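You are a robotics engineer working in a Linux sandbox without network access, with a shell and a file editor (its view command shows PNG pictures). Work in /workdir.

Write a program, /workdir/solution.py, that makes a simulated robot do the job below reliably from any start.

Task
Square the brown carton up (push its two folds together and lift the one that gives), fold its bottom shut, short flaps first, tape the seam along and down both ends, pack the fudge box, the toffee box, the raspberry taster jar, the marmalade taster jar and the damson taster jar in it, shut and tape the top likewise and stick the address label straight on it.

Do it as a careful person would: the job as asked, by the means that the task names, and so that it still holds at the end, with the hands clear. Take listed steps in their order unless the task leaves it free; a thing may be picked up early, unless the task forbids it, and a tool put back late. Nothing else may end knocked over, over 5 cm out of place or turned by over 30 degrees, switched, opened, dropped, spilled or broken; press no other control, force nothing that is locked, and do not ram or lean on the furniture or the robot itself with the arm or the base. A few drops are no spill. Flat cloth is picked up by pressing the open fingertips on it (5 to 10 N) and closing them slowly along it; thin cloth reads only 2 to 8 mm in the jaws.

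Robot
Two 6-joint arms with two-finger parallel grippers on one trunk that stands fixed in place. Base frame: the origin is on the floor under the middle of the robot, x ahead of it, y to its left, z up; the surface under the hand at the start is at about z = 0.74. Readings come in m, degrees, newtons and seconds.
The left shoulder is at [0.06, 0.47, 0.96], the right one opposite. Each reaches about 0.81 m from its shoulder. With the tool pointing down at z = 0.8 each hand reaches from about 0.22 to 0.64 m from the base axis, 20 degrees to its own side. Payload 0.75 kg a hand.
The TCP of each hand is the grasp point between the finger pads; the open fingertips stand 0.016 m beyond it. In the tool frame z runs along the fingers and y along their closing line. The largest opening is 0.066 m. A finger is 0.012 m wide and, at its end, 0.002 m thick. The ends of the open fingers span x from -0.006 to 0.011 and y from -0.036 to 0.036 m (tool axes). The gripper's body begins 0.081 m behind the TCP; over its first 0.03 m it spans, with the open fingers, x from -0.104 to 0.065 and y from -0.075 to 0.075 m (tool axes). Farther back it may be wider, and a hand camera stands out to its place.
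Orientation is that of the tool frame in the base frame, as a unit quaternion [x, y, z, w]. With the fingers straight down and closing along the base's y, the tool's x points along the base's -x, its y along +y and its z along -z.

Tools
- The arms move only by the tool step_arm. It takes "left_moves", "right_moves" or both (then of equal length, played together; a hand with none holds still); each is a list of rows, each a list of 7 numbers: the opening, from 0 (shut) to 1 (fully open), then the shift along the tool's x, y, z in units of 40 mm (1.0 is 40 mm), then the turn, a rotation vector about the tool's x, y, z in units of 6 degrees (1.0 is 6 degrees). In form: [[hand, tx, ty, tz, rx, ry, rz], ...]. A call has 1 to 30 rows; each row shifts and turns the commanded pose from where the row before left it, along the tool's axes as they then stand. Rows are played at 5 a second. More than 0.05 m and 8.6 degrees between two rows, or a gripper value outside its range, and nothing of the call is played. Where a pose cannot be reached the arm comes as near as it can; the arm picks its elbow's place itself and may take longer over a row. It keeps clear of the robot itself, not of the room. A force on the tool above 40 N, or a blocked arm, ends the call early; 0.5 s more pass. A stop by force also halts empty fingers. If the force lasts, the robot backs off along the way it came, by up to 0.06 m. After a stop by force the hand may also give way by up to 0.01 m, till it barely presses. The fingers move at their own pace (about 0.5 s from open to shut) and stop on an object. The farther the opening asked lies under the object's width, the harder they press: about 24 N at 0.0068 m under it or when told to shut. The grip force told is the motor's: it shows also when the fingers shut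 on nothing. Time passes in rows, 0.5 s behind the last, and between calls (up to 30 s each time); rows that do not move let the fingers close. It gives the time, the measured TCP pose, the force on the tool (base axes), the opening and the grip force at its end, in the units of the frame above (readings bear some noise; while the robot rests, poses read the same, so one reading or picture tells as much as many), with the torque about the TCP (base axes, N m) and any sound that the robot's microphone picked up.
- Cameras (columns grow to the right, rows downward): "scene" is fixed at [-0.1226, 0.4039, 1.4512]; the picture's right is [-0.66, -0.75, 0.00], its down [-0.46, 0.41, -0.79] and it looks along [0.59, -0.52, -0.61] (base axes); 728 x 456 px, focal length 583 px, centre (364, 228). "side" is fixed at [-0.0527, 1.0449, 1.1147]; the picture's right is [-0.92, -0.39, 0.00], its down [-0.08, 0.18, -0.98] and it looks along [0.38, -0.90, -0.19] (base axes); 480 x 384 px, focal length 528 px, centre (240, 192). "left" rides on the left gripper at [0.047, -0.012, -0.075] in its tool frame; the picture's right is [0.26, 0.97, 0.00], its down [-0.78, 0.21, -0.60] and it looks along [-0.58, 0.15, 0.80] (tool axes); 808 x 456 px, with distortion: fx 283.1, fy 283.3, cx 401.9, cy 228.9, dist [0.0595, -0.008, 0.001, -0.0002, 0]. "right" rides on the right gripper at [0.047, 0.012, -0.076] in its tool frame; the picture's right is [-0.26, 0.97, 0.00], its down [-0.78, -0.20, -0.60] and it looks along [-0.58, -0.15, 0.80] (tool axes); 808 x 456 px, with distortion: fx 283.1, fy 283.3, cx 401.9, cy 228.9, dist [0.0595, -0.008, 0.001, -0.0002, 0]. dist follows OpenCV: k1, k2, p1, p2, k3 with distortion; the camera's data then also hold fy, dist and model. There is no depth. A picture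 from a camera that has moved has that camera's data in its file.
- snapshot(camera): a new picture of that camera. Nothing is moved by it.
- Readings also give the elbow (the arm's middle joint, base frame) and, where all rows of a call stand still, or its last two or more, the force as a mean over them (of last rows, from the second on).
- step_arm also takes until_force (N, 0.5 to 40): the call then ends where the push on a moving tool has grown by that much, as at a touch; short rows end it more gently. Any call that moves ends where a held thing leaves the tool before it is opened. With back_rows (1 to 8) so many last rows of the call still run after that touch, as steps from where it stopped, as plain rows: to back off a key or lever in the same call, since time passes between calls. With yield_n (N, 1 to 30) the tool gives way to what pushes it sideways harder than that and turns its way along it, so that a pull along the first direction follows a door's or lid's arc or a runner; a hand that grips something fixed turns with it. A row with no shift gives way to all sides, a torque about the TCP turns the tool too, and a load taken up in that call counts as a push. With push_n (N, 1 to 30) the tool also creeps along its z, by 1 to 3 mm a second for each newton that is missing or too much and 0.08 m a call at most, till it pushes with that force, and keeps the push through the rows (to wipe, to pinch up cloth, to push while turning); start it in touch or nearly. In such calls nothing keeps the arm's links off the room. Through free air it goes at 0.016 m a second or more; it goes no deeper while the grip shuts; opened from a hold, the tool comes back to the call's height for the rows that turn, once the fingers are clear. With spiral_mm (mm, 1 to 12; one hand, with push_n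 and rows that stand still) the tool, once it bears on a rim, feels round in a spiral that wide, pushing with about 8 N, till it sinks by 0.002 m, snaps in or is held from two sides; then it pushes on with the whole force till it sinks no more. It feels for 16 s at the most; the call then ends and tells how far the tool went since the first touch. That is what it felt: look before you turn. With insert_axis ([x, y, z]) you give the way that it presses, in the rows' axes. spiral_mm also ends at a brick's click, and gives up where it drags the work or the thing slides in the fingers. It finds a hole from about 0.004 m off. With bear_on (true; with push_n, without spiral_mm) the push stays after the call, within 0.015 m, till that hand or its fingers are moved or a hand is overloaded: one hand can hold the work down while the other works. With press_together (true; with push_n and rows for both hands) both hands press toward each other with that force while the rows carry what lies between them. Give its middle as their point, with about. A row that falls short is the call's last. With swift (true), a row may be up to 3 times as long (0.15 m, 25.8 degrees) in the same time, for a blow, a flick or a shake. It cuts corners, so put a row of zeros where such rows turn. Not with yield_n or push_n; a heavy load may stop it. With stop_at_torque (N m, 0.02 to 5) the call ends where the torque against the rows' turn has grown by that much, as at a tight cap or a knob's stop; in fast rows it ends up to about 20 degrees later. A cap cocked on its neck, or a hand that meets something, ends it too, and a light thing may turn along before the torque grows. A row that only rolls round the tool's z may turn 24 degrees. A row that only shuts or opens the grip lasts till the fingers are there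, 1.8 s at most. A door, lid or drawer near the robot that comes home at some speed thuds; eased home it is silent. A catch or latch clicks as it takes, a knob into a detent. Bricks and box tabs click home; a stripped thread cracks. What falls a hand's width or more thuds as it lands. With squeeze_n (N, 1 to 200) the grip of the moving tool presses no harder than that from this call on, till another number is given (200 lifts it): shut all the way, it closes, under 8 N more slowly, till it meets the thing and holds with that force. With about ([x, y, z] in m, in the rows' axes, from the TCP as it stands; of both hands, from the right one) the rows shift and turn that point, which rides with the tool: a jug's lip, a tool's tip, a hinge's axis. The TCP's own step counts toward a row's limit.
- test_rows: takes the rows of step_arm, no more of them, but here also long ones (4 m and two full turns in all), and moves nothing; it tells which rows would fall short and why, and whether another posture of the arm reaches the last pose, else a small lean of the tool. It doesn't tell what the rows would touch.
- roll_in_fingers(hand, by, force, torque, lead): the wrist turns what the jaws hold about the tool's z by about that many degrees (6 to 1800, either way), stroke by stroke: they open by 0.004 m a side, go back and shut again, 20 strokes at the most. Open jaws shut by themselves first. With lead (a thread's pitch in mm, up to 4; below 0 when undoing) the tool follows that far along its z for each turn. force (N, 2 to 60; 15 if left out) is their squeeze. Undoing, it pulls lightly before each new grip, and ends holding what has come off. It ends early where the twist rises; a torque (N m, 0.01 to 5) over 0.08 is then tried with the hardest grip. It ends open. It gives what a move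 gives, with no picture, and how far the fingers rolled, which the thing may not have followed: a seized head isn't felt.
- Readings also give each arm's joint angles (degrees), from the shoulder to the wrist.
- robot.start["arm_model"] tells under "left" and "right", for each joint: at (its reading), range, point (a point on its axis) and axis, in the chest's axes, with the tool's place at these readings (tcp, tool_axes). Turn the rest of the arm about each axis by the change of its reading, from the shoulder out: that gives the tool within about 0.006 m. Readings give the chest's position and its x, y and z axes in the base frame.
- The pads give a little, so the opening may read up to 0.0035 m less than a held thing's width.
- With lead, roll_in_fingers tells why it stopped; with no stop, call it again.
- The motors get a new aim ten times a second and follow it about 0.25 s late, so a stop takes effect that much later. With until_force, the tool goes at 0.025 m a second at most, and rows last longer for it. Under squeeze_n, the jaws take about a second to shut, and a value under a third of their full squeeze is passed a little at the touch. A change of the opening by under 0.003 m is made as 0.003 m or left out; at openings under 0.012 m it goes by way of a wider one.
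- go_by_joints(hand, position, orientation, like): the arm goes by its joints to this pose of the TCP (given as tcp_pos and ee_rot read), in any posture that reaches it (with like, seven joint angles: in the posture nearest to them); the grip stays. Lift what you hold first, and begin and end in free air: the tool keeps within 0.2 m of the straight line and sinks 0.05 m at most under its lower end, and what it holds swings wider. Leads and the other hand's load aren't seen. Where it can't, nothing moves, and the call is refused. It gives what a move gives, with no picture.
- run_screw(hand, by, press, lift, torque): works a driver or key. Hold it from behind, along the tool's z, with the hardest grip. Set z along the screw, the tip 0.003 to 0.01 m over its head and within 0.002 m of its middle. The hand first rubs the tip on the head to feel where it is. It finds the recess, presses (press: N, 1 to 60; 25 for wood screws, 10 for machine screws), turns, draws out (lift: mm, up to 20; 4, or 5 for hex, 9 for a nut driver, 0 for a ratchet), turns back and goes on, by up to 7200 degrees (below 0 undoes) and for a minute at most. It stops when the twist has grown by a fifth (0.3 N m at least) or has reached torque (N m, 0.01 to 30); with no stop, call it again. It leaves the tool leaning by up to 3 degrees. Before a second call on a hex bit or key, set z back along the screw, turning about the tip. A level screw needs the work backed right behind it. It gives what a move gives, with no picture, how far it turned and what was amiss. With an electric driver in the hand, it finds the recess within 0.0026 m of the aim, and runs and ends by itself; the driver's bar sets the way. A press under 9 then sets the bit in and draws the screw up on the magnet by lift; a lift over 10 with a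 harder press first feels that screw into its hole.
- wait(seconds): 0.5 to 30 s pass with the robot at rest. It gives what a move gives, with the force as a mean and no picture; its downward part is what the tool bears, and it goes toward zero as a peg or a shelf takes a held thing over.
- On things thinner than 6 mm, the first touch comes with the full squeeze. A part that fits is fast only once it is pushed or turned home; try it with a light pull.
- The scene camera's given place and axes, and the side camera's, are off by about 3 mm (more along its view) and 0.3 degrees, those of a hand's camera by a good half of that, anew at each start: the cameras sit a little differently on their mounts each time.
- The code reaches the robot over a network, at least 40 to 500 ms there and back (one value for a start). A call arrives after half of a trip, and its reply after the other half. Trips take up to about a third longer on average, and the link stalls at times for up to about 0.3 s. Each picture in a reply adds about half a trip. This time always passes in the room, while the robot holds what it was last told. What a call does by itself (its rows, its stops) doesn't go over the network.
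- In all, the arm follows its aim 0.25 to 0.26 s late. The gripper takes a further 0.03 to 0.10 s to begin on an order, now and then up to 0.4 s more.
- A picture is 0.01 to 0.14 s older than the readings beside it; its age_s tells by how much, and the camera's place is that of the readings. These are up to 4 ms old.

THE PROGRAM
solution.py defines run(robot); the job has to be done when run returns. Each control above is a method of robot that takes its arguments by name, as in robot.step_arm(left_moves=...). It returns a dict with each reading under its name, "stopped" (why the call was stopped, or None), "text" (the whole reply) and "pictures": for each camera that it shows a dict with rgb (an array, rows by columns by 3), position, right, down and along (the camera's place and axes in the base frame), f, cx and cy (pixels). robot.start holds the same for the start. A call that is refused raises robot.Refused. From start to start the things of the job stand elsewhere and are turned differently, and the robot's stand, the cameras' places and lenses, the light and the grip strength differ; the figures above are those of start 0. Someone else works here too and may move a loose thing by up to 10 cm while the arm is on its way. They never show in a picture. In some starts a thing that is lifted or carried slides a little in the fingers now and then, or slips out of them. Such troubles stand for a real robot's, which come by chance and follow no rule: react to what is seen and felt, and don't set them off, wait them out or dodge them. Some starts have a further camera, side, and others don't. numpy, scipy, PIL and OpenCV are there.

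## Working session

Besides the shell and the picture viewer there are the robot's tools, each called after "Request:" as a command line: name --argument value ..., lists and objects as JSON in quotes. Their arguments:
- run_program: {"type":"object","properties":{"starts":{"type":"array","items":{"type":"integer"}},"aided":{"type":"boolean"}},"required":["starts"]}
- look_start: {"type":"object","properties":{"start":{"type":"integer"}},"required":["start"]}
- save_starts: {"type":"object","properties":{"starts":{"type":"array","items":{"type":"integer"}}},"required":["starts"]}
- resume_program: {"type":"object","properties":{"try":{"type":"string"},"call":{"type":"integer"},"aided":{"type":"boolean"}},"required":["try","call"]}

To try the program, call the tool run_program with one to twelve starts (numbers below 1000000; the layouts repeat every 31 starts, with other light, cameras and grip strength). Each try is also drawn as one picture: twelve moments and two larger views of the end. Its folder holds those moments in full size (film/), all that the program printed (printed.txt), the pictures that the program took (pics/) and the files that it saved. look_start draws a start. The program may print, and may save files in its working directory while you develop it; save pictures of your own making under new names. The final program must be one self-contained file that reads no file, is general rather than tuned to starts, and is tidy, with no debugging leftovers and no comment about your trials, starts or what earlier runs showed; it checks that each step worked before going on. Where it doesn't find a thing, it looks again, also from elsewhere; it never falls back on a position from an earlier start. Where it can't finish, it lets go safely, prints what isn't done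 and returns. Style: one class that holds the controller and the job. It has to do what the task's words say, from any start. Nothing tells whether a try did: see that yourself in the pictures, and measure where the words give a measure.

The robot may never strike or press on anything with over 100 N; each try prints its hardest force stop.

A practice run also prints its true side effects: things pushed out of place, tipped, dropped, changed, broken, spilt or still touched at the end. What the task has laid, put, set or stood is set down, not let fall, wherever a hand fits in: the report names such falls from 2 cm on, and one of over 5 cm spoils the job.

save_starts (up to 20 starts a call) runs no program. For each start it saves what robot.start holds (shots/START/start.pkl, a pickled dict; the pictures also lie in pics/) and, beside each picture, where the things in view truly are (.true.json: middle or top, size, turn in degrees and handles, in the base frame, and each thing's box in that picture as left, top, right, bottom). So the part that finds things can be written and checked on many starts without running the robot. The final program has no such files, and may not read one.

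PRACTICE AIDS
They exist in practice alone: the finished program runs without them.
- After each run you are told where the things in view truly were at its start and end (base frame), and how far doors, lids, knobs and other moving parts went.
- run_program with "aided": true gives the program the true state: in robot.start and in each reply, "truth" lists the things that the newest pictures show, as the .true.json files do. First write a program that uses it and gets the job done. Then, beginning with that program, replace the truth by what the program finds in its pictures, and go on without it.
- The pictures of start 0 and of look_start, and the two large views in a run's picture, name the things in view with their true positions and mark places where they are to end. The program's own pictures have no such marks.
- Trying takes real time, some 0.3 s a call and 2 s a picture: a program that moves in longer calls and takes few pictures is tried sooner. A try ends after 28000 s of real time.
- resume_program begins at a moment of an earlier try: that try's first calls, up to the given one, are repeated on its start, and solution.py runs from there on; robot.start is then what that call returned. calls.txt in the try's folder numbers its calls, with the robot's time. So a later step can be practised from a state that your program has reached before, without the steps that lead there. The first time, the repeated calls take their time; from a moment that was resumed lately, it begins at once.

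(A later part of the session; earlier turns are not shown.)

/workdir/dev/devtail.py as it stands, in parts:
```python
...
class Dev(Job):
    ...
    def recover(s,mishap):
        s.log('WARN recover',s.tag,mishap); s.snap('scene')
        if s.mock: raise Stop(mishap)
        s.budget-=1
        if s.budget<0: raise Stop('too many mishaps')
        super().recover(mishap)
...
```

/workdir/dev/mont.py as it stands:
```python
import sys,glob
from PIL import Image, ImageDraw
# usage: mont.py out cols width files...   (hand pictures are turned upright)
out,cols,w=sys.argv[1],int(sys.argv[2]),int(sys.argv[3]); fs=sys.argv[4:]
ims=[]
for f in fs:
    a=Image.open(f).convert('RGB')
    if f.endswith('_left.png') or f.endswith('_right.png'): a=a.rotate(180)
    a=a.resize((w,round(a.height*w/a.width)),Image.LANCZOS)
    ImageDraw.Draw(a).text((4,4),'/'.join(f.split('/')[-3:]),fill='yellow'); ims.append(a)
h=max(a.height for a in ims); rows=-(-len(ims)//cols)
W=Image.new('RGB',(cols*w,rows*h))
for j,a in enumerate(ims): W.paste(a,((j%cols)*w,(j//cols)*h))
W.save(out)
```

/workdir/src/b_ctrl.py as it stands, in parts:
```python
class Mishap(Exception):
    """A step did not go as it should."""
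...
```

```bash
cd /workdir; python3 dev/mont.py pics/a.png 3 530 runs/081_start189/pics/{438_scene,447_right,454_scene,453_right,457_right,461_right}.png runs/078_start110/pics/{967_scene,966_right,971_right}.png; cat src/c_look.py
```

```text
    # ---------------------------------------------------------------- looking

    def look(self, camera):
        """A new picture, with the arms masked out."""
        data = self.robot.snapshot(camera=camera)['pictures'][camera]
        lens = np.array([[data['f'], 0, data['cx']], [0, data.get('fy', data['f']), data['cy']], [0, 0, 1]])
        place = np.array(data['position']), camera_axes(data)
        if camera in HANDS:
            position, axes = self.mount[camera]
            R = place[1] @ axes.T
            place = inverse(camera, place[0] - R @ position, R)
            place = self.joints(camera) if place is None else place
        view = View(camera, data['rgb'], lens, np.array(data.get('dist', np.zeros(5)), float), place,
                    *self.camera_pose(camera, place), None)
        return view._replace(clear=self.unhidden(view))

    def camera_pose(self, camera, place):
        """A camera's true position and axes, from its given place or from its arm's joint readings."""
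        error = self.mount_error[camera]
        if camera not in HANDS:
            return exp(error[3:]) @ (place[0] + error[:3]), exp(error[3:]) @ place[1]
        (p, R), (position, axes) = forward(camera, place + self.offset[camera]), self.mount[camera]
        return p + R @ (position + error[:3]) + self.rise, R @ exp(error[3:]) @ axes

    def unhidden(self, view):
        """The pixels that no arm covers."""
        clear = np.ones(view.rgb.shape[:2], np.uint8)
        for hand in HANDS:
            (p, R), joints = self.pose(hand), linkage(hand, self.joints(hand) + self.offset[hand])[2]
            parts = [p + part @ R.T for part in finger_shapes(self.width(hand)) + [self.load[hand]]]
            if hand != view.camera:
                cube = shell(*[(-0.04, 0.04)] * 3, 1)
                parts += [p + part @ R.T for part in HAND_PARTS]
                parts += [np.vstack([a + (b - a) * t + cube for t in np.linspace(0, 1, 6)])
                          for a, b in ((joints[1], joints[2]), (joints[2], joints[3]))]
            for part in parts:
                pixels, depth = project(view, part)
                if (depth > 0.01).sum() > 2:
                    cv2.fillConvexPoly(clear, cv2.convexHull(pixels[depth > 0.01].astype(np.int32)), 0)
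        return cv2.erode(clear, np.ones((15, 15), np.uint8))

    def pictures(self, *cameras):
        """Lets the arms come to rest first."""
        self.follow({h: [self.aim[h]] for h in HANDS if h in cameras})
        return [self.look(camera) for camera in cameras]

    def survey(self, swing):
        """Pictures of the table from many postures, by the hands' cameras and by the fixed one."""
        views, overviews = [], []
        for number, posture in enumerate(np.radians(np.add(SURVEY, [swing, 0, 0, 0, 0, 2 * swing]))):
            self.travel(**{h: Aim(*forward(h, posture + self.offset[h]), 1.0) for h in HANDS})
            views += self.pictures(*HANDS)
            if number % 4 == 0:
                overviews.append(self.look('scene'))
        return views, overviews

    def calibrate(self, views):
        """Finds the joint offsets and camera mounts with which the rays to matched features meet."""
        first, second, rays = match_features(views)
        if len(first) < 300:
            raise Mishap('the cameras show too little to calibrate the arms')

        def misses(x):
            for h, values in zip(HANDS, x.reshape(2, 12)):
                self.offset[h], self.mount_error[h] = values[:6] * JOINT_ERROR, values[6:] * MOUNT_ERROR
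            positions, axes = map(np.array, zip(*(self.camera_pose(v.camera, v.place) for v in views)))
            a, b = (np.einsum('nij,nj->ni', axes[index], ray) for index, ray in zip((first, second), rays))
            u, w = (np.cross(positions[second] - positions[first], ray) for ray in (a, b))
            return np.r_[(u * b).sum(1) / np.sqrt((u * u + w * w).sum(1)) * 283, x * 0.5]
        x = np.zeros(24)
        for pixels in (10, 3, 1, 0.5):
            x = least_squares(misses, x, loss='cauchy', f_scale=pixels, max_nfev=12).x
        if np.median(np.abs(misses(x))) > 0.6:
            raise Mishap('the pictures do not agree with the arms')
        return self.corrected(views)

    def corrected(self, views):
        """Brings the hands' aims and their pictures' places into line with a new calibration."""
        self.aim = {h: Aim(*self.pose(h), 1.0) for h in HANDS}
        return [v._replace(**dict(zip(('position', 'axes'), self.camera_pose(v.camera, v.place)))) for v in views]

    def study(self):
        """Calibrates the arms and finds the things; it looks again from other postures where that fails."""
        self.blocks['unknown'] = [slab((0.25, 0.75), (-0.6, 0.6), (TABLE, 0.86)), slab((0.69, 1), (-0.7, 0.7), (TABLE, 1.1))]
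        views, overviews = self.survey(self.random.uniform(-8, 0) if self.offset['left'].any() else 0)
        views = self.calibrate(views)
        self.search(views, GOODS)
        views = self.find_level(views)
        self.search(views, ('tape gun', 'label', 'carton'))
        self.map_table(views)
        self.align_scene(overviews)
        del self.blocks['unknown']

    def search(self, views, names):
        for name in names:
            found = fit(views, MODELS[name], (0.47, 0, 0), (0.25, 0.55, TURNS[name]), 0.022 if name == 'carton' else 0.016)
            self.debug('DBG search', name, np.round(found[2:5], 2))
            self.check(believed(found), f'the {name} is nowhere to be seen')
            self.record(name, found.place, found.yaw)

    def align_scene(self, views):
        """Shifts and turns the fixed camera until the things that the hands have found lie on its picture."""
        blocks = [moved(block, *self.places[name]) for name, model in MODELS.items() for block in model.blocks]
        rings = [(*self.places[name][0] + turn(Z, self.places[name][1])[:2, :2] @ ring[:2], *ring[2:])
                 for name, model in MODELS.items() for ring in model.rings]
        found = fit(views, Model(blocks, rings), (0, 0, 0), (0.02, 0.03, 2), 0.005)
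        self.mount_error['scene'] = -np.r_[found.place, 0, 0, 0, math.radians(found.yaw)]
        self.debug('DBG scene', np.round(found.place * 1000), round(found.yaw, 2), np.round(found[2:5], 2))

    def find_level(self, views):
        """How high the goods seem to stand tells how high the arms truly do."""
        heights = []
        for name in GOODS:
            place, yaw = self.places[name]
            shift, _ = refine(views, MODELS[name], lambda x: (turn(Z, yaw), np.r_[place, 0] + x / 1000), np.zeros(3), (4, 1))
            heights.append(shift[2] / 1000)
            self.record(name, place + shift[:2] / 1000, yaw)
        self.rise = self.rise - Z * np.clip(np.mean(sorted(heights)[1:-1]), -0.01, 0.01)
        self.debug('rise', np.round(heights, 4) * 1000)
        return self.corrected(views)

    def map_table(self, views):
        """Notes how much bare table there is round each point of the grid, and what else stands on it."""
        hue, saturation, value = colours = top_view(views, GRID)
        usual = [np.median(channel) for channel in colours]
        bare = (np.abs(hue - usual[0]) < 8) & (np.abs(saturation - usual[1]) < 0.13) & (value > 0.55 * usual[2])
        bare |= gap(GRID.reshape(-1, 3), [self.blocks[name][0] for name in GOODS]).reshape(bare.shape) < 0.04
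        bare = cv2.medianBlur(bare.astype(np.uint8), 3)
        self.room, bulk = (cv2.distanceTransform(np.pad(mask, 1), cv2.DIST_L2, 5)[1:-1, 1:-1] * 0.01 for mask in (bare, 1 - bare))
        bulk *= (GRID[..., 1] > self.places['label'][0][1] + 0.12) & (np.abs(GRID[..., 0] - 0.58) < 0.13)
        if bulk.max() > 0.03:
            self.record_clutter(GRID.reshape(-1, 3)[bulk.argmax()], min(bulk.max(), 0.08))
        white = (saturation < 0.22) & (value > 0.75 * usual[2]) & (GRID[..., 0] > 0.6)
        count, patches = cv2.connectedComponents(cv2.morphologyEx(white.astype(np.uint8), cv2.MORPH_OPEN, np.ones((3, 3))))
        if count > 1:
            patch = patches == 1 + np.bincount(patches.ravel())[1:].argmax()
            foot = GRID[patch.argmax(0), np.arange(patch.shape[1])][patch.any(0)]
            foot = foot[foot[:, 0] < np.percentile(foot[:, 0], 30) + 0.04]
            slope, _, _, _ = theilslopes(foot[:, 0], foot[:, 1])
            y = (foot[0, 1] + foot[-1, 1]) / 2
            self.record_leaflet((np.percentile(foot[:, 0] - slope * (foot[:, 1] - y), 30) - 0.005, y), -math.degrees(slope), np.ptp(foot[:, 1]))

    def record_clutter(self, place, radius):
        heap = slab(*[(-0.7 * radius, 0.7 * radius)] * 2, (TABLE, TABLE + 0.09))
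        self.blocks['clutter'] = [moved(heap, place, yaw) for yaw in (0, 45)]

    def record_leaflet(self, foot, yaw, width):
        """It leans back from its foot."""
        R, half = turn(Y, 16), np.array([0.05, width / 2, 0.16])
        self.blocks['leaflet'] = [moved(Block(Z * TABLE + R @ (half * [1, 0, 1]), R, half), foot, yaw)]

    def record(self, name, place, yaw):
        place = np.array(place[:2])
        self.places[name] = place, yaw
        self.blocks[name] = [moved(block._replace(centre=block.centre + Z * self.underlay(name, place)), place, yaw) for block in BULK[name]]

    def on_flat(self, places, margin=0.0):
        """Which of the places lie on the carton while it is flat."""
        if self.opened or 'carton' not in self.places:
            return False
        place, yaw = self.places['carton']
        return (np.abs((places - place) @ turn(Z, yaw)[:2, :2]) < BULK['carton'][0].half[:2] - margin).all(-1)

    def underlay(self, name, place):
        return 0.011 if name in GOODS and self.on_flat(place) else 0.0

    def record_carton(self, rim, yaw, **flaps):
        self.rim, self.yaw, self.flaps = np.array(rim), yaw, {**self.flaps, **flaps}
        self.blocks['carton'] = [moved(block, rim, yaw, 0.004) for block in carton_model(rim[2], self.flaps).blocks]

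    def view_aims(self, hands, target, bearing, distance):
        """Clear postures near the present ones in which each hand's camera sees the target between the fingers."""
        aims, other = {}, None
        for hand in hands:
            sight, here = frame([-0.34, 0.09 * SIDE[hand], 0.94], x=X), self.solve(hand, self.aim[hand])
            out, options = unit((target - shoulder(hand)) * [1, 1, 0]), []
            for aside, slope, roll in itertools.product((0, -25, 25), (52, 66), range(0, 360, 30)):
                look = turn(Z, bearing + aside) @ out * cos(slope) - Z * sin(slope)
                R = turn(look, roll) @ frame(look, x=Z) @ sight.T
                aim = Aim(target - look * distance - R @ self.mount[hand][0], R, 1.0)
                q = inverse(hand, aim.p, R)
                clear = self.clearance(hand, q, other=other) if leeway(q) > 4 else 0
                if clear > 0.01:
                    options.append((min(clear / 0.04, 1) - 0.1 * np.linalg.norm(q - here) - (abs(aside) + slope) / 200, aim, q))
            if options:
                _, aims[hand], other = max(options, key=lambda option: option[0])
        return aims

    def find(self, name, models, target, yaw, turns, hands, from_here=False):
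        """Looks for a thing near where it was, from one side after another; gives the best model's fit and the pictures."""
        for bearing in (None,) * from_here + (0, 40, -40):
            if bearing is not None:
                aims = self.view_aims(hands, target, bearing, 0.3 if name in GOODS else 0.34)
                if not aims:
                    continue
                self.travel(**aims)
            views, reach = self.pictures(*hands, 'scene'), 0.11 if not bearing else 0.22
            fits = [fit(views, model, (*target[:2], yaw), (reach, reach, turns)) for model in models]
            found = max(fits, key=lambda found: (believed(found), 2 * found.edges + found.tint))
            if believed(found) and fit(views[:-1], found.model, (*found.place, found.yaw), (0, 0, 0), 0).shown > 0.2:
                return found, views
        raise Mishap(f'the {name} is nowhere to be seen')

    def locate(self, name, *hands, from_here=False):
        """Finds a thing again; tells how far it is from where it was."""
        place, yaw = self.places[name]
        target = np.r_[place, self.blocks[name][0].centre[2]]
        found, _ = self.find(name, [raised(MODELS[name], self.underlay(name, place))], target, yaw if name not in GOODS else 0, TURNS[name], hands, from_here)
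        self.record(name, found.place, found.yaw)
        return np.linalg.norm(found.place - place)

    def locate_flat(self):
        """Likewise for the flat carton. Its long edges are easily taken for the table's grain; the ends of its slots are not."""
        (place, yaw), slots = self.places['carton'], MODELS['carton'].blocks[-2:]
        found, views = self.find('carton', [MODELS['carton']], np.r_[place, TABLE], yaw, TURNS['carton'], HANDS, from_here=True)
        shift = likeliest(views, lambda x: Model([moved(slot, (x, 0), 0) for slot in slots]), np.arange(-0.04, 0.041, 0.002), found)
        self.record('carton', found.place + turn(Z, found.yaw)[:2, 0] * shift, found.yaw)
        return np.linalg.norm(self.places['carton'][0] - place)

    def locate_carton(self, *flaps):
        """Finds the standing carton again, and the angles of the flaps named."""
        height = self.rim[2]
        makes = (carton_model, taped_model)[:1 + (self.flaps['far'] == 90 and not self.labelled)]
        found, views = self.find('carton', [make(height, self.flaps) for make in makes], self.rim - Z * 0.02, self.yaw, 20, self.free_hands())
        for flap in flaps:
            seen = likeliest(views, lambda angle: carton_model(height, {**self.flaps, flap: angle}), range(-75, 91, 5), found,
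                             lambda angle: min(abs(angle - self.flaps[flap]) / 10, 4))
            self.flaps[flap] = (seen + FLARED[flap]) / 2 if seen < -20 else seen      # one that hangs out is seen edge on
        if flaps:
            found = fit(views, carton_model(height, self.flaps), (*found.place, found.yaw), (0.006, 0.006, 3), 0.004)
        self.record_carton(np.r_[found.place, height], found.yaw)
        return views
```

View /workdir/pics/a.png

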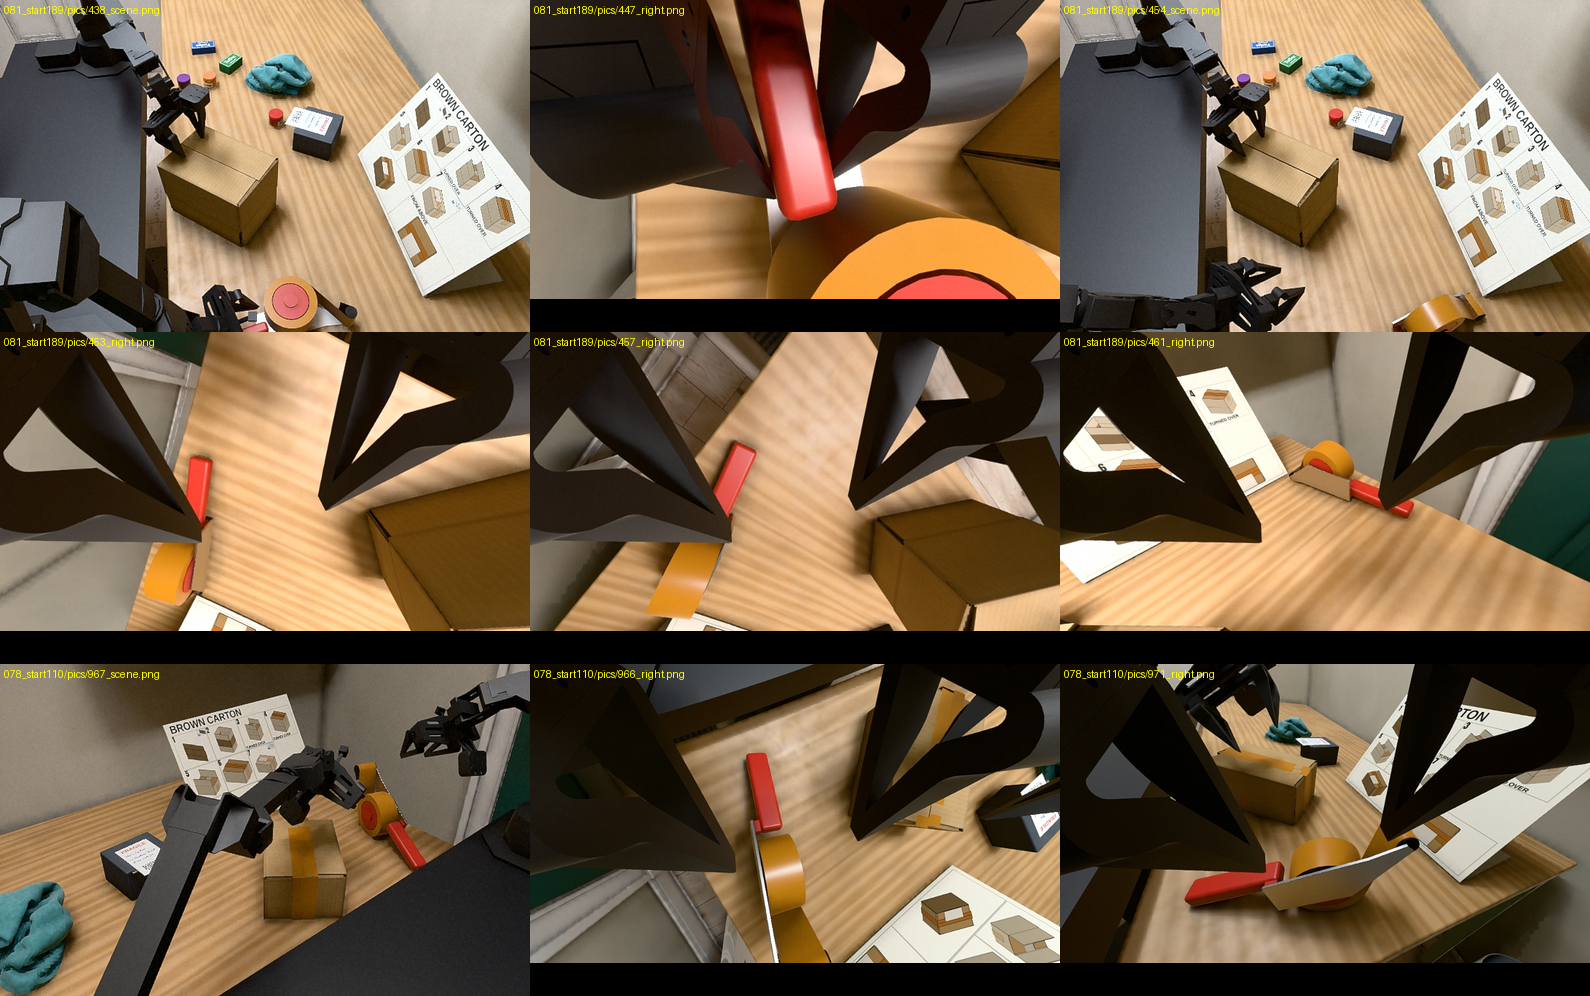

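```bash
cd /workdir; for d in runs/07[1-9]_* runs/081_*; do f=$d/log.txt; [ -f $f ] || f=$d/printed.txt; n=$(grep -c "WARN recover.*left the tool\|Mishap.*left the tool" $f); last=$(tail -1 $d/calls.txt | cut -d' ' -f1); if [ $n -gt 0 ]; then echo "== $d calls $last"; grep "WARN recover.*left the tool\|Mishap.*left the tool" $f | cut -c1-120; fi; done; echo; ls -d runs/07[1-9]_* runs/081_* | wc -l; for d in runs/07[1-9]_* runs/081_*; do tail -1 $d/calls.txt | cut -d' ' -f1; done | awk '$1>780' | wc -l; cat src/a_vision.py
```

```text
== runs/071_start24 calls 500
431 546s WARN recover set stopped in row 5 (left hand): the held thing left the tool; the commanded pose is now the meas
== runs/075_start24 calls 1063
642 938s WARN recover packed stopped in row 4 (left hand): the held thing left the tool; the commanded pose is now the m
== runs/076_start42 calls 77
73 97s WARN recover set stopped in row 4 (left hand): the held thing left the tool; the commanded pose is now the measur
<run_path>.Mishap: stopped in row 4 (left hand): the held thing left the tool; the commanded pose is now the measured on
== runs/078_start110 calls 959
936 1610s WARN recover stretch 1 stopped in row 9 (right hand): the held thing left the tool; the commanded pose is now 
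== runs/081_start189 calls 767
Mishap: stopped in row 4 (left hand): the held thing left the tool; the commanded pose is now the measured one.
Mishap: stopped in row 4 (left hand): the held thing left the tool; the commanded pose is now the measured one.
Mishap: stopped in row 5 (right hand): the held thing left the tool; the commanded pose is now the measured one.

63
46


def camera_axes(data):
    return Rotation.from_matrix(np.column_stack([data['right'], data['down'], data['along']])).as_matrix()


def project(view, points):
    """Pixel and depth of each point."""
    x, y, depth = np.tensordot(view.axes.T.astype(np.float32), (points - view.position).astype(np.float32), (1, -1))
    x, y = (np.clip(v / np.maximum(depth, 1e-3), -50, 50) for v in (x, y))
    (k1, k2, p1, p2, _), ((fx, _, cx), (_, fy, cy), _) = view.distortion.tolist(), view.lens.tolist()
    square = np.minimum(x * x + y * y, 3.0)
    bulge = 1 + square * (k1 + k2 * square) + 2 * (x * p2 + y * p1)
    return np.stack([(x * bulge + square * p2) * fx + cx, (y * bulge + square * p1) * fy + cy], -1), depth


def match_features(views):
    """For features seen in two views: the two views' numbers, and the rays in each camera's own frame."""
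    sift, found = cv2.SIFT_create(1200, contrastThreshold=0.012), []
    for view in views:
        keys, marks = sift.detectAndCompute(cv2.cvtColor(view.rgb, cv2.COLOR_RGB2GRAY), view.clear)
        xy = cv2.undistortPoints(cv2.KeyPoint_convert(keys)[:, None], view.lens, view.distortion)[:, 0]
        found.append((xy, np.sqrt(marks / marks.sum(1, keepdims=True))))
    rows = []
    for (i, (a, marks)), (j, (b, others)) in itertools.combinations(enumerate(found), 2):
        pairs = np.array([[*a[m.queryIdx], 1, *b[m.trainIdx], 1, i, j] for m, n in cv2.BFMatcher().knnMatch(marks, others, k=2)
                          if m.distance < 0.72 * n.distance])
        if len(pairs) >= 12:
            agree = cv2.findEssentialMat(pairs[:, 0:2], pairs[:, 3:5], np.eye(3), cv2.RANSAC, 0.999, 0.004)[1]
            if agree is not None and agree.sum() >= 10:
                rows += list(pairs[agree[:, 0] > 0][::1 + agree.sum() // 80])
    rows = np.array(rows).reshape(-1, 8)
    rays = [ray / np.linalg.norm(ray, axis=1, keepdims=True) for ray in (rows[:, 0:3], rows[:, 3:6])]
    return rows[:, 6].astype(int), rows[:, 7].astype(int), rays


def features(view, colour):
    """For each pixel: the way an edge runs (as cosine and sine of twice its angle), whether it has the colour, and 1.

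    All four are zero where an arm is in the way."""
    rgb = cv2.GaussianBlur(view.rgb.astype(np.float32), (0, 0), 0.8)
    image = cv2.transform(cv2.log(rgb + 15), 2.5 * np.eye(3) - 0.5)
    gx, gy = (cv2.Sobel(image, -1, dx, 1 - dx, scale=1 / 8) for dx in (1, 0))
    xx, yy, xy = (cv2.transform(product, np.ones((1, 3))) for product in (gx * gx, gy * gy, gx * gy))
    strength = xx + yy + EDGE ** 2
    tinted = np.zeros_like(strength)
    if colour:
        hue, saturation, value = cv2.split(cv2.cvtColor(rgb / 255, cv2.COLOR_RGB2HSV))
        tinted = np.clip(np.minimum(saturation - colour.saturation[0], colour.saturation[1] - saturation) / 0.12 + 0.5, 0, 1)
        tinted *= (np.abs((hue - colour.hue + 180) % 360 - 180) <= colour.tolerance) & (value > colour.value)
    return cv2.merge([layer * view.clear for layer in ((yy - xx) / strength, -2 * xy / strength, tinted, np.ones_like(tinted))])


def softened(image, size):
    """Features for a search in steps of so many pixels. Only edges count that stand out from the grain round them."""
    shrink = max(1, int(size / 2.5))
    soft = cv2.resize(image, None, fx=1 / shrink, fy=1 / shrink, interpolation=cv2.INTER_AREA)
    soft = cv2.GaussianBlur(soft, (0, 0), max(0.8, 0.56 * size / shrink))
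    cosine, sine, tinted, shown = cv2.split(soft)
    window, gain = (1 + 2 * round((7 + 2 * size) / shrink),) * 2, max(1.0, float(size) / 5)
    return cv2.merge([(way - cv2.blur(way, window) * shown) * gain for way in (cosine, sine)] + [tinted, shown])


def samples(model, pitch):
    """Points on a model's edges with the way that the edge runs, then its coloured spots, which have none."""
    rows = [np.c_[np.reshape(model.spots, (-1, 3)), np.zeros((len(model.spots), 3))]]
    for block, axis in itertools.product(model.blocks, range(3)):
        count = round(2 * block.half[axis] / pitch - 0.2)
        ticks = [(2 * np.arange(count) + 1) / max(count, 1) - 1 if k == axis else (-1, 1) for k in range(3)]
        points = block.centre + (np.stack(np.meshgrid(*ticks), -1).reshape(-1, 3) * block.half) @ block.R.T
        rows.append(np.c_[points, np.tile(block.R[:, axis], (len(points), 1))])
    for x, y, z, radius in model.rings:
        rows.append([[x + radius * cos(a), y + radius * sin(a), z, -sin(a), cos(a), 0]
                     for a in np.linspace(0, 360, max(12, round(6 * radius / pitch)), endpoint=False)])
    return np.hsplit(np.vstack(rows), 2)


def in_sight(points, eye, blocks):
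    seen = np.ones(len(points), bool)
    for block in blocks:
        start, end = (points - block.centre) @ block.R, (eye - block.centre) @ block.R
        with np.errstate(divide='ignore', invalid='ignore'):
            cuts = (np.array([-1, 1])[:, None, None] * (block.half - 0.0002) - start) / (end - start)
        seen &= np.maximum(cuts.min(0).max(1), 0) > np.minimum(cuts.max(0).min(1), 1)
    return seen


def placed(points, poses, shift=1):
    """The points at each pose (x, y, yaw in radians)."""
    x, y, yaw = poses.T[:, :, None].astype(np.float32)
    c, s, (px, py, pz) = np.cos(yaw), np.sin(yaw), points.T.astype(np.float32)
    return np.stack([c * px - s * py + x * shift, s * px + c * py + y * shift, pz + 0 * x], -1)


def support(view, image, model, points, ways, poses):
    """How well the picture bears out each point at each pose, and whether it shows that point at all."""
    x, y, yaw = np.median(poses, axis=0)
    seen = in_sight(points, spin(2, -yaw) @ (view.position - [x, y, 0]), model.blocks)
    result = np.zeros((2, len(poses), len(points)), np.float32)
    if seen.any():
        world = placed(points[seen], poses)
        pixels, depth = project(view, world)
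        run = project(view, world + 0.002 * placed(ways[seen], poses, 0))[0] - pixels
        u, v = run[..., 0], run[..., 1]
        pixels = ((pixels + 0.5) / round(len(view.rgb) / len(image)) - 0.5).astype(np.float32)
        found = cv2.remap(image, pixels, None, cv2.INTER_LINEAR) * (depth > 0.03)[..., None]
        along = (found[..., 0] * (u * u - v * v) + found[..., 1] * 2 * u * v) / (u * u + v * v + 1e-9)
        result[:, :, seen] = np.where(ways[seen].any(1), along, found[..., 2]), found[..., 3]
    return result


def fit(views, model, guess, spread, step=0.012):
    """The pose (x, y, yaw) within the spread of a guess at which a model lies best on the pictures' edges and colours.

    The best poses of a coarse search, and the guess itself, are followed up in ever finer steps."""
    images = [features(view, model.colour).astype(np.float16) for view in views]
    points, _ = samples(model, 0.01)
    scale = np.array([1, 1, 1 / np.sqrt((points[:, :2] ** 2).sum(1).mean())]) * (np.array(spread) > 0)
    guess, spread = (np.array([x, y, math.radians(yaw)]) for x, y, yaw in (guess, spread))

    def grid(about, counts):
        return about + np.array(list(itertools.product(*(range(-n, n + 1) for n in counts)))) * scale * step

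    def tally(groups):
        """For each pose of each group: the support of the edges and of the spots, and how much of both is shown."""
        points, ways = samples(model, max(0.008, 1.5 * step))
        parts = np.column_stack([part / max(1, part.sum()) for part in (ways.any(1), ~ways.any(1))]).astype(np.float32)
        sums = [np.zeros((2, len(poses), 2)) for poses in groups]
        for view, image in zip(views, images):
            distance = np.linalg.norm(view.position - [*np.median(groups[0], axis=0)[:2], TABLE])
            image = softened(image.astype(np.float32), view.lens[0, 0] * step / distance)
            for poses, total in zip(groups, sums):
                for k in range(0, len(poses), 500):
                    total[:, k:k + 500] += support(view, image, model, points, ways, poses[k:k + 500]) @ parts
        return sums
    groups, keep, own = [grid(guess, np.ceil(spread / (scale * step + 1e-9)).astype(int))], 20, guess
    while True:
        found = []
        for poses, (borne, shown) in zip(groups, tally(groups)):
            scores = borne / (shown + 1) @ [2, 1]
            for _ in range(keep if len(groups) == 1 else 1):
                best = scores.argmax()
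                found.append((scores[best], poses[best], *borne[best] / (shown[best] + 0.01), shown[best, 0]))
                scores[(np.abs(poses - poses[best]) <= 2.1 * scale * step).all(1)] = -np.inf
        own = found[-1][1] if len(groups) > 1 else own
        found.sort(key=lambda entry: -entry[0])
        if step < 0.0005:
            _, pose, *quality = found[0]
            return Fit(pose[:2], math.degrees(pose[2]), *quality, model)
        step, keep = step / 2, max(1, keep * 3 // 5)
        groups = [grid(pose, 2 * (scale > 0)) for pose in [entry[1] for entry in found[:keep]] + [own]]


def refine(views, model, placing, values, sizes, doubt=0.0):
    """The values, near those given, by which `placing` lays a model best on the pictures' edges; and its support.

    It makes a rotation and a shift of them. They are doubted as they grow."""
    points, ways = samples(model._replace(spots=()), 0.004)
    images = [features(view, None) for view in views]

    def cost(x, blurred):
        R, shift = placing(x)
        local = [view._replace(position=R.T @ (view.position - shift), axes=R.T @ view.axes) for view in views]
        borne, shown = sum(support(v, image, model, points, ways, np.zeros((1, 3))) for v, image in zip(local, blurred)).sum((1, 2))
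        return np.sum(doubt * x * x) - borne / (shown + 10)
    for size in sizes:
        simplex = values + np.eye(len(values) + 1, len(values), -1) * math.sqrt(size)
        best = minimize(cost, values, ([softened(image, size) for image in images],), 'Nelder-Mead',
                        options=dict(initial_simplex=simplex, xatol=0.1, fatol=0.001))
        values = best.x
    return values, -best.fun


def believed(found):
    return found.shown > 0.4 and found.edges > found.model.least and (found.tint > 0.3 or not found.model.colour)


def likeliest(views, make, values, found, doubt=lambda value: 0):
    """The value for which the model made of it, lying as found, is best borne out by the pictures."""
    images, pose = [softened(features(v, None), 3) for v in views], np.r_[found.place, math.radians(found.yaw)]

    def score(value):
        model = make(value)
        points, ways = samples(model, 0.008)
        borne, shown = sum(support(v, image, model, points, ways, pose[None]) for v, image in zip(views, images)).sum((1, 2))
        return borne - 0.1 * shown - doubt(value)
    return max(values, key=score)


def top_view(views, points):
    """The colour at each of an array of points, as most pictures have it: hue, saturation and value."""
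    layers = []
    for view in views:
        pixels, depth = project(view, points)
        shown = cv2.remap(view.clear, pixels.astype(np.float32), None, cv2.INTER_NEAREST) * (depth > 0.03) > 0
        layers.append(np.ma.array(cv2.remap(view.rgb, pixels.astype(np.float32), None, cv2.INTER_LINEAR), mask=np.dstack([~shown] * 3)))
    return cv2.split(cv2.cvtColor(np.ma.median(np.ma.stack(layers), axis=0).filled(0).astype(np.float32) / 255, cv2.COLOR_RGB2HSV))
```

```bash
cd /workdir; cat dev/devtail.py; cat dev/b.sh dev/final.sh dev/all.sh; cat /tmp/full.py; cat dev/sub.py; ls runs/078_start110/*.views | tail -5; grep -n "rings\|raised(" src/*.py | cut -c1-170
```

```text
# ------------------------------------------------------------------ dev harness
import pickle, os, sys, time, traceback
sys.path.insert(0,'/workdir/dev')
np.set_printoptions(suppress=True,precision=4,linewidth=200)
TN={'tape gun':'red tape gun','label':'address label','carton':'brown carton'}
def rigid(t,X_):
    if X_ is None: return t
    a,d=X_; R=turn(Z,a); t=dict(t)
    for k in('centre','top'):
        if k in t: t[k]=(R@t[k]+d).tolist()
    if t.get('handles'): t['handles']=[(R@h+d).tolist() for h in t['handles']]
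    if 'yaw' in t: t['yaw']=t['yaw']+a
    return t
def mm(v): return str(np.round(np.asarray(v)*1000).astype(int).tolist()).replace(' ','')
class Count:
    def __init__(s,robot): s.sounds=''; s.r=robot; s.n=0; s.start=robot.start; s.Refused=robot.Refused; s.truth={t['name']:t for t in robot.start.get('truth',[])}; s.fresh={}
    def __getattr__(s,name):
        f=getattr(s.r,name)
        def g(**kw):
            s.n+=1; r=f(**kw)
            if name=='snapshot': T={t['name']:rigid(t,s.job.frame) for t in r.get('truth',[])}; s.truth.update(T); s.fresh.update(T)
            elif name=='step_arm':
                s.fresh={}; s.sounds+=r['text'].partition('heard:')[2].partition('\n')[0].replace(' ','')+'.'
                ex=[l for l in r['text'].split('\n') if l and not l.startswith(('time','left_','right_','chest','left joints','right joints','heard: rip','heard: snap','stops so far'))]
                if ex: s.job.log('   !',' '.join(ex)[:200])
            return r
        return g
class Dev(Job):
    cams={}; keep=(); shift=np.zeros(2); cheat=False; stage=0; stop=None; frame=None
    def __init__(s,robot,ck=None):
        s.mock=type(robot).__name__=='Mock'
        if ck: robot.start=dict(robot.start,**{k:v for k,v in pickle.load(open(f'/workdir/runs/{ck.split("/")[0]}/first.pkl','rb')).items()}) if not s.mock else robot.start
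        if not s.mock: pickle.dump({k:robot.start[k] for k in ('pictures','arm_model')},open('first.pkl','wb'))
        super().__init__(Count(robot)); s.robot.job=s; s.tag=''
        if ck:
            d=pickle.load(open(f'/workdir/runs/{ck}.ck','rb')); s.robot.n=d.pop('calls'); s.robot.truth=d.pop('truth')
            for k,v in d.items(): setattr(s,k,s.thaw(v))
            if s.mock: robot.set(s.command,s.aim); s.reading=robot.read()
        if s.mock: robot.job=s
    def log(s,*a):
        t=f"{s.robot.n} {s.reading['time']:.0f}s "+' '.join(map(str,a))
        if s.mock: print(t)
        else: open('log.txt','a').write(t+'\n')
    def debug(s,*a):
        if not(s.mock and a[0] in('rips','tape')): s.log(*a)
    def freeze(s,v):
        if isinstance(v,tuple) and hasattr(v,'_fields'): return ('@',type(v).__name__,[s.freeze(x) for x in v])
        if isinstance(v,dict): return {k:s.freeze(x) for k,x in v.items()}
        if isinstance(v,list): return [s.freeze(x) for x in v]
        return v
    def thaw(s,v):
        if isinstance(v,tuple) and len(v)==3 and isinstance(v[0],str) and v[0]=='@': return globals()[v[1]](*[s.thaw(x) for x in v[2]])
        if isinstance(v,dict): return {k:s.thaw(x) for k,x in v.items()}
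        if isinstance(v,list): return [s.thaw(x) for x in v]
        return v
    def save(s,name):
        if s.mock: return
        d={k:s.freeze(v) for k,v in s.__dict__.items() if k not in('robot','mock','cams','keep','cheat','stop','last','report','budget','tries')}; d['calls']=s.robot.n; d['truth']=s.robot.truth
        pickle.dump(d,open(name+'.ck','wb')); s.log('CK',name)
    def keep_views(s,file,views,**more):
        if not s.mock: pickle.dump(dict(views=[tuple(v) for v in views],truth=dict(s.robot.fresh or s.robot.truth),shift=s.shift,**more),open(file+".views",'wb'))
    def snap(s,*cams):
        for c in cams: s.robot.snapshot(camera=c)
    def mark(s,tag):
        s.tag=tag; o=tag
        if s.mock: return
        for h in HANDS:
            F=np.linalg.norm(s.reading[h+'_wrist_force']); o+=f' F{h[0]}{F:.0f}'*(F>27)
        for h in HANDS: o+=f" {h[0]}{mm(s.point(h,s.contact[h]))} b{mm(s.behind(h))}"+(f" w{s.width(h)*1000:.1f}" if 0.002<s.width(h)<0.064 else '')
        s.snap(*s.cams.get(tag,s.cams.get('*',())))
        T=s.robot.fresh; o+=' |'
        for n,t in sorted(T.items()):
            if 'now' in t and 'carton' in n and abs(t['now'])>0.9 and 'back wall' not in n: o+=f" {'w' if 'wall' in n else ''.join(w[0] for w in n.split()[2:4])}={t['now']:.0f}"
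        c=T.get('brown carton')
        if c: o+=f" c{mm(c['centre'])} y{c['yaw']:.0f} t{c['tilt']}"
        s.log(o,s.robot.sounds.strip('.').upper() if s.robot.sounds.strip('.') else ''); s.robot.sounds=''
        if tag in s.keep: s.save(f"{s.stage}_{tag.replace(' ','_')}")
        if tag==s.stop: raise Stop('stop')
    report=False
    def note(s,place):
        if s.report and not s.mock: s.gun_report(f'{place[0]*1000:.0f},{place[1]*1000:.0f}')
    def gun_true(s,cam='scene'):
        s.snap(cam); t=s.robot.fresh.get('red tape gun'); p,R=s.pose('right'); G0=R@s.gun_axes
        if s.mock or not t: return s.point('right',s.contact['right']),G0
        c=np.array(t['centre']); hv=np.array(t['handles'][0])-c
        def res(w):
            G=G0@exp(w); return np.r_[(G@[-0.0937,-0.0165,0]-hv)/0.0005,((math.degrees(math.atan2(G[1,0],G[0,0]))-t['yaw']+180)%360-180)/0.4*math.hypot(G[0,0],G[1,0]),(math.degrees(math.acos(G[2,2]))-t['tilt'])/0.4,w*3]
        G=G0@exp(least_squares(res,np.zeros(3)).x); return c+G@ROLLER+np.r_[s.shift,0],G
    def force(s,h,at):
        q=s.joints(h); _,_,pts,ax=linkage(h,q+s.offset[h]); Jv=np.cross(ax,at-pts); tau=(s.command[h]-q-s.trim[h])*STIFFNESS; w=1/(PLAY*STIFFNESS+0.03)
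        return np.linalg.lstsq(Jv*w[:,None],tau*w,rcond=None)[0]
    def gun_report(s,tag,cam='scene'):
        snd=s.robot.sounds.upper().replace('.',''); s.robot.sounds=''; r,G=s.gun_true(cam); Q=turn(Z,s.yaw); A=Q.T@G; m=s.point('right',s.contact['right'])
        s.log(f"{tag} roller{mm(Q.T@(r-s.rim))} model{mm(Q.T@(m-r))} lean {math.degrees(math.atan2(A[1,0],-A[2,0])):.0f} axis{np.round(np.degrees(A[1:,2])).astype(int)} F{np.round(Q.T@s.force('right',r)).astype(int)} w{s.width('right')*1000:.1f}{snd}")
    # ---- perception against the truth
    def true_pose(s,name,kind,T):
        t=T.get(TN.get(name,name))
        if kind=='standing':
            t=T.get('brown carton inside')
            return t and (np.array(t['top'][:2])+s.shift,t['yaw']%180-90)
        if not t: return None
        c,y=np.array(t['centre'][:2])+s.shift,t['yaw']
        if name in('label','carton'): y=y%180-90
        if name=='address label': y=y-90
        if kind=='flat': c=c-turn(Z,y)[:2,1]*0.075
        if kind=='tube': c=c-turn(Z,y)[:2,1]*0.15*cos(T.get('brown carton left wall',{}).get('now',83))
        return c,y
    def study(s):
        if not s.mock:
            super().study(); T=s.robot.truth
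            if T:
                N=[n for n in (*GOODS,'label','tape gun') if s.true_pose(n,'',T)]; A=np.array([s.true_pose(n,'',T)[0] for n in N]); B=np.array([s.places[n][0] for n in N])
                r=least_squares(lambda x:(A@turn(Z,x[0])[:2,:2].T+x[1:]-B).ravel(),np.zeros(3),loss='soft_l1',f_scale=0.002); s.frame=(r.x[0],np.r_[r.x[1:],0]); s.log('frame',round(r.x[0],1),mm(r.x[1:]),mm(r.fun)); s.robot.truth={n:rigid(t,s.frame) for n,t in T.items()}
            return
        L=pickle.load(open('/workdir/dev/layouts.pkl','rb'))[s.robot.r.i]
        for n,(c,y) in L.items(): s.record(n.replace('flat ',''),c,y)
        s.record_leaflet((max(0.675,max(L[n][0][0] for n in GOODS)+0.055),-0.25),0,0.44)
        G=GRID; s.room=np.minimum(np.minimum(G[...,0]-max(0.2,L['flat carton'][0][0]-0.2),G[...,1]+0.5),np.hypot(G[...,0]-0.6,G[...,1]-max(0.31,L['label'][0][1]+0.24))-0.11); s.record_clutter((0.6,max(0.31,L['label'][0][1]+0.24)),0.08)
        s.travel(**{h:Aim(*forward(h,np.radians(SURVEY[-1])),1.0) for h in HANDS})
    def record_clutter(s,p,r):
        super().record_clutter(p,r); s.mock or s.log('clutter',mm(p),round(r,3),s.robot.truth.get('teal t-shirt',{}).get('centre'))
    def calibrate(s,views):
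        views=super().calibrate(views); s.keep_views('survey',views,mount=s.mount); s.log('calibrated',*[np.degrees(s.offset[h]).round(1) for h in HANDS]); return views
    def pictures(s,*cameras):
        if s.mock: s.follow({h:[s.aim[h]] for h in HANDS if h in cameras}); return []
        s.last=super().pictures(*cameras); return s.last
    def find(s,name,models,target,yaw,turns,hands,from_here=False):
        model=models and models[0]
        if s.mock:
            if not from_here: a=s.view_aims(hands,target,0,0.3 if name in GOODS else 0.34); len(a)==len(hands) or s.log('WARN view',name); s.travel(**a)
            return Fit(np.array(target[:2]),s.places[name][1] if name in GOODS else yaw,1,1,1,model),[]
        K=lambda model:'' if name!='carton' else 'flat' if model.colour==BROWN else 'tube' if len(model.blocks)==4 else 'standing'; kind=K(model)
        try: found,views=super().find(name,models,target,yaw,turns,hands,from_here); model=found.model; kind=K(model)
        except Mishap:
            s.keep_views(f'find{s.robot.n:04}',s.last,name=name,kind=kind,model=s.freeze(model),guess=(target,yaw,turns),flaps=s.flaps); s.log('WARN not found',name); raise
        s.keep_views(f'find{s.robot.n:04}',views,name=name,kind=kind,model=s.freeze(model),guess=(target,yaw,turns),flaps=s.flaps)
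        tr=s.true_pose(name,kind,s.robot.fresh); o=f"find {name[:9]} {kind} moved{mm(found.place-target[:2])} q{np.round(found[2:5],2)}"
        if tr:
            e,ey=found.place-tr[0],(found.yaw-tr[1]+90)%180-90 if turns else 0; o+=f" err{mm(e)} {ey:.1f}"
            if kind!='flat' and (np.linalg.norm(e)>0.008 or abs(ey)>4):
                o='WARN '+o
                if s.cheat and kind!='tube': found=found._replace(place=tr[0],yaw=tr[1])
        s.log(o); return found,views
    def locate_carton(s,*flaps):
        if s.mock: return s.find('carton',None,s.rim-Z*0.02,s.yaw,0,s.free_hands())
        views=super().locate_carton(*flaps)
        if flaps: s.log('  flaps',s.flaps,mm(s.rim),round(s.yaw,1),{''.join(w[0] for w in n.split()[2:4]):round(t['now']) for n,t in s.robot.fresh.items() if 'flap' in n})
        return views
    def locate_flat(s):
        if s.mock: return 0
        r=super().locate_flat(); tr=s.true_pose('carton','flat',s.robot.fresh); s.log('  flat',mm(s.places['carton'][0]),tr and 'err'+mm(s.places['carton'][0]-tr[0])); return r
    def taped_share(s):
        if s.mock: s.locate_carton(); return 1
        r=super().taped_share(); s.log('DBG tape',round(r,2)); return r
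    def stands(s):
        if s.mock: s.find('carton',None,np.r_[s.places['tube'][0],TABLE+0.1],0,0,HANDS); return s.rim is not None
        r=super().stands(); s.log('  stands',r,s.opened,s.robot.fresh.get('brown carton left wall',{}).get('now')); return r
    def see_gun(s):
        return s.mock or super().see_gun()
    def dab(s,*a):
        super().dab(*a)
        if s.mock: s.rips=99
    def check(s,condition,complaint):
        if s.mock and 'in the fingers' in complaint: return
        if not condition and not s.mock: s.log('  check:',complaint,*[mm(s.behind(h))+f'w{s.width(h)*1000:.0f}' for h in HANDS])
        super().check(condition,complaint)
    def pose(s,h): return s.aim[h][:2] if s.mock and hasattr(s,'aim') else super().pose(h)
    def carry(s,name,w):
        a=s.places[name][0]; r=super().carry(name,w)
        if r: s.log('carried',name[:3],w,mm(a/10),mm(s.places[name][0]/10))
        return r
    def drag(s,name,w):
        a=s.places[name][0]; r=super().drag(name,w)
        if r: s.log('dragged',name[:3],w,mm(a/10),mm(s.places[name][0]/10))
        return r
    def recover(s,mishap):
        s.log('WARN recover',s.tag,mishap); s.snap('scene')
        if s.mock: raise Stop(mishap)
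        s.budget-=1
        if s.budget<0: raise Stop('too many mishaps')
        super().recover(mishap)
    def pack_next(s):
        super().pack_next()
        if not s.mock:
            s.snap('scene'); s.log('  goods',*[f"{n[:3]}{mm(turn(Z,s.yaw).T@(np.array(t['centre'])+np.r_[s.shift,0]-s.rim))}y{t['yaw']:.0f}t{t['tilt']}" for n,t in s.robot.fresh.items() if n in s.packed])
    def go(s,last=None):
        try:
            S=s.steps()
            while s.stage<len(S) and s.stage!=last:
                f=S[s.stage][1]; s.log('== stage',s.stage,f.__name__); s.attempt(f,s.tries); s.stage+=1; s.save(f'{s.stage}')
            print('done',s.stage,*s.undone)
        except (Exception,Stop) as e:
            s.log('WARN failed',s.stage,s.tag,traceback.format_exc() if not isinstance(e,(Mishap,Stop)) else f"{e} @ {[f.name for f in traceback.extract_tb(e.__traceback__)][-4:]}"); print('failed',s.stage,s.tag,repr(e)); s.snap('scene','left','right')
    tries=3; budget=7
class Stop(BaseException): pass
#!/bin/sh
# dev build: src + harness + stdin, then a dry run on the starts given
cd /workdir; cat src/*.py dev/devtail.py > solution.py; cat >> solution.py; [ $# -gt 0 ] && python3 dev/mock2.py "$@" 2>&1 | tail -40; true
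#!/bin/sh
# tidy build: src without the development hooks
cd /workdir; cat src/*.py | grep -v -E '^\s*self\.(mark|note|debug)\(' > solution.py
python3 -m py_compile solution.py && ! grep -n -E 'self\.(mark|note|debug)\(|DBG|open\(' solution.py; wc -l solution.py
cd /workdir; python3 dev/mock2.py $(seq 0 2 30) > /tmp/m0 2>&1 & python3 dev/mock2.py $(seq 1 2 30) > /tmp/m1 2>&1; wait; cat /tmp/m0 /tmp/m1 | sort -n | cut -c1-330
def run(robot):
    d=Dev(robot); d.cams={'*':('scene',)}; d.go()
def sub(f,*pairs):
    f='/workdir/'+f; s=open(f).read()
    for a,b in zip(pairs[::2],pairs[1::2]):
        assert a in s,(f,a); s=s.replace(a,b)
    open(f,'w').write(s)
def cut(f,a,b,new):
    f='/workdir/'+f; s=open(f).read(); i=s.index(a); j=s.index(b,i) if b else len(s); open(f,'w').write(s[:i]+new+s[j:])
runs/078_start110/find0732.views
runs/078_start110/find0776.views
runs/078_start110/find0780.views
runs/078_start110/find0956.views
runs/078_start110/survey.views
src/a_head.py:81:Model = namedtuple('Model', 'blocks rings spots colour least', defaults=((), (), None, 0.1))     # least: support of its edges
src/a_vision.py:72:    for x, y, z, radius in model.rings:
src/a_world.py:18:def raised(model, by):
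src/a_world.py:20:                          rings=[(x, y, z + by, radius) for x, y, z, radius in model.rings], spots=np.add(model.spots, Z * by))
src/a_world.py:39:    rings = [(x, y, top, 0.0536), (x, y, top, 0.0362), (0.1366, -0.0522, top + 0.001, 0.0105)]
src/a_world.py:40:    return Model([slab((-0.156, -0.0275), (-0.0268, -0.0062), (TABLE + 0.036, TABLE + 0.0425))], rings, spots, RED, 0.14)
src/c_look.py:79:        """Brings the hands' aims and their pictures' places into line with a new calibration."""
src/c_look.py:105:        rings = [(*self.places[name][0] + turn(Z, self.places[name][1])[:2, :2] @ ring[:2], *ring[2:])
src/c_look.py:106:                 for name, model in MODELS.items() for ring in model.rings]
src/c_look.py:107:        found = fit(views, Model(blocks, rings), (0, 0, 0), (0.02, 0.03, 2), 0.005)
src/c_look.py:209:        found, _ = self.find(name, [raised(MODELS[name], self.underlay(name, place))], target, yaw if name not in GOODS else 0, TURNS[name], hands, from
src/g_tape.py:13:        model, doubt = raised(MODELS['tape gun'], -GUN_MIDDLE), np.array([5, 0, 1, 100, 5]) * 1e-4
src/h_turn.py:79:        """Brings both long flaps upright."""
src/h_turn.py:91:        """Brings the carton to where the gun reaches its seam."""
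```

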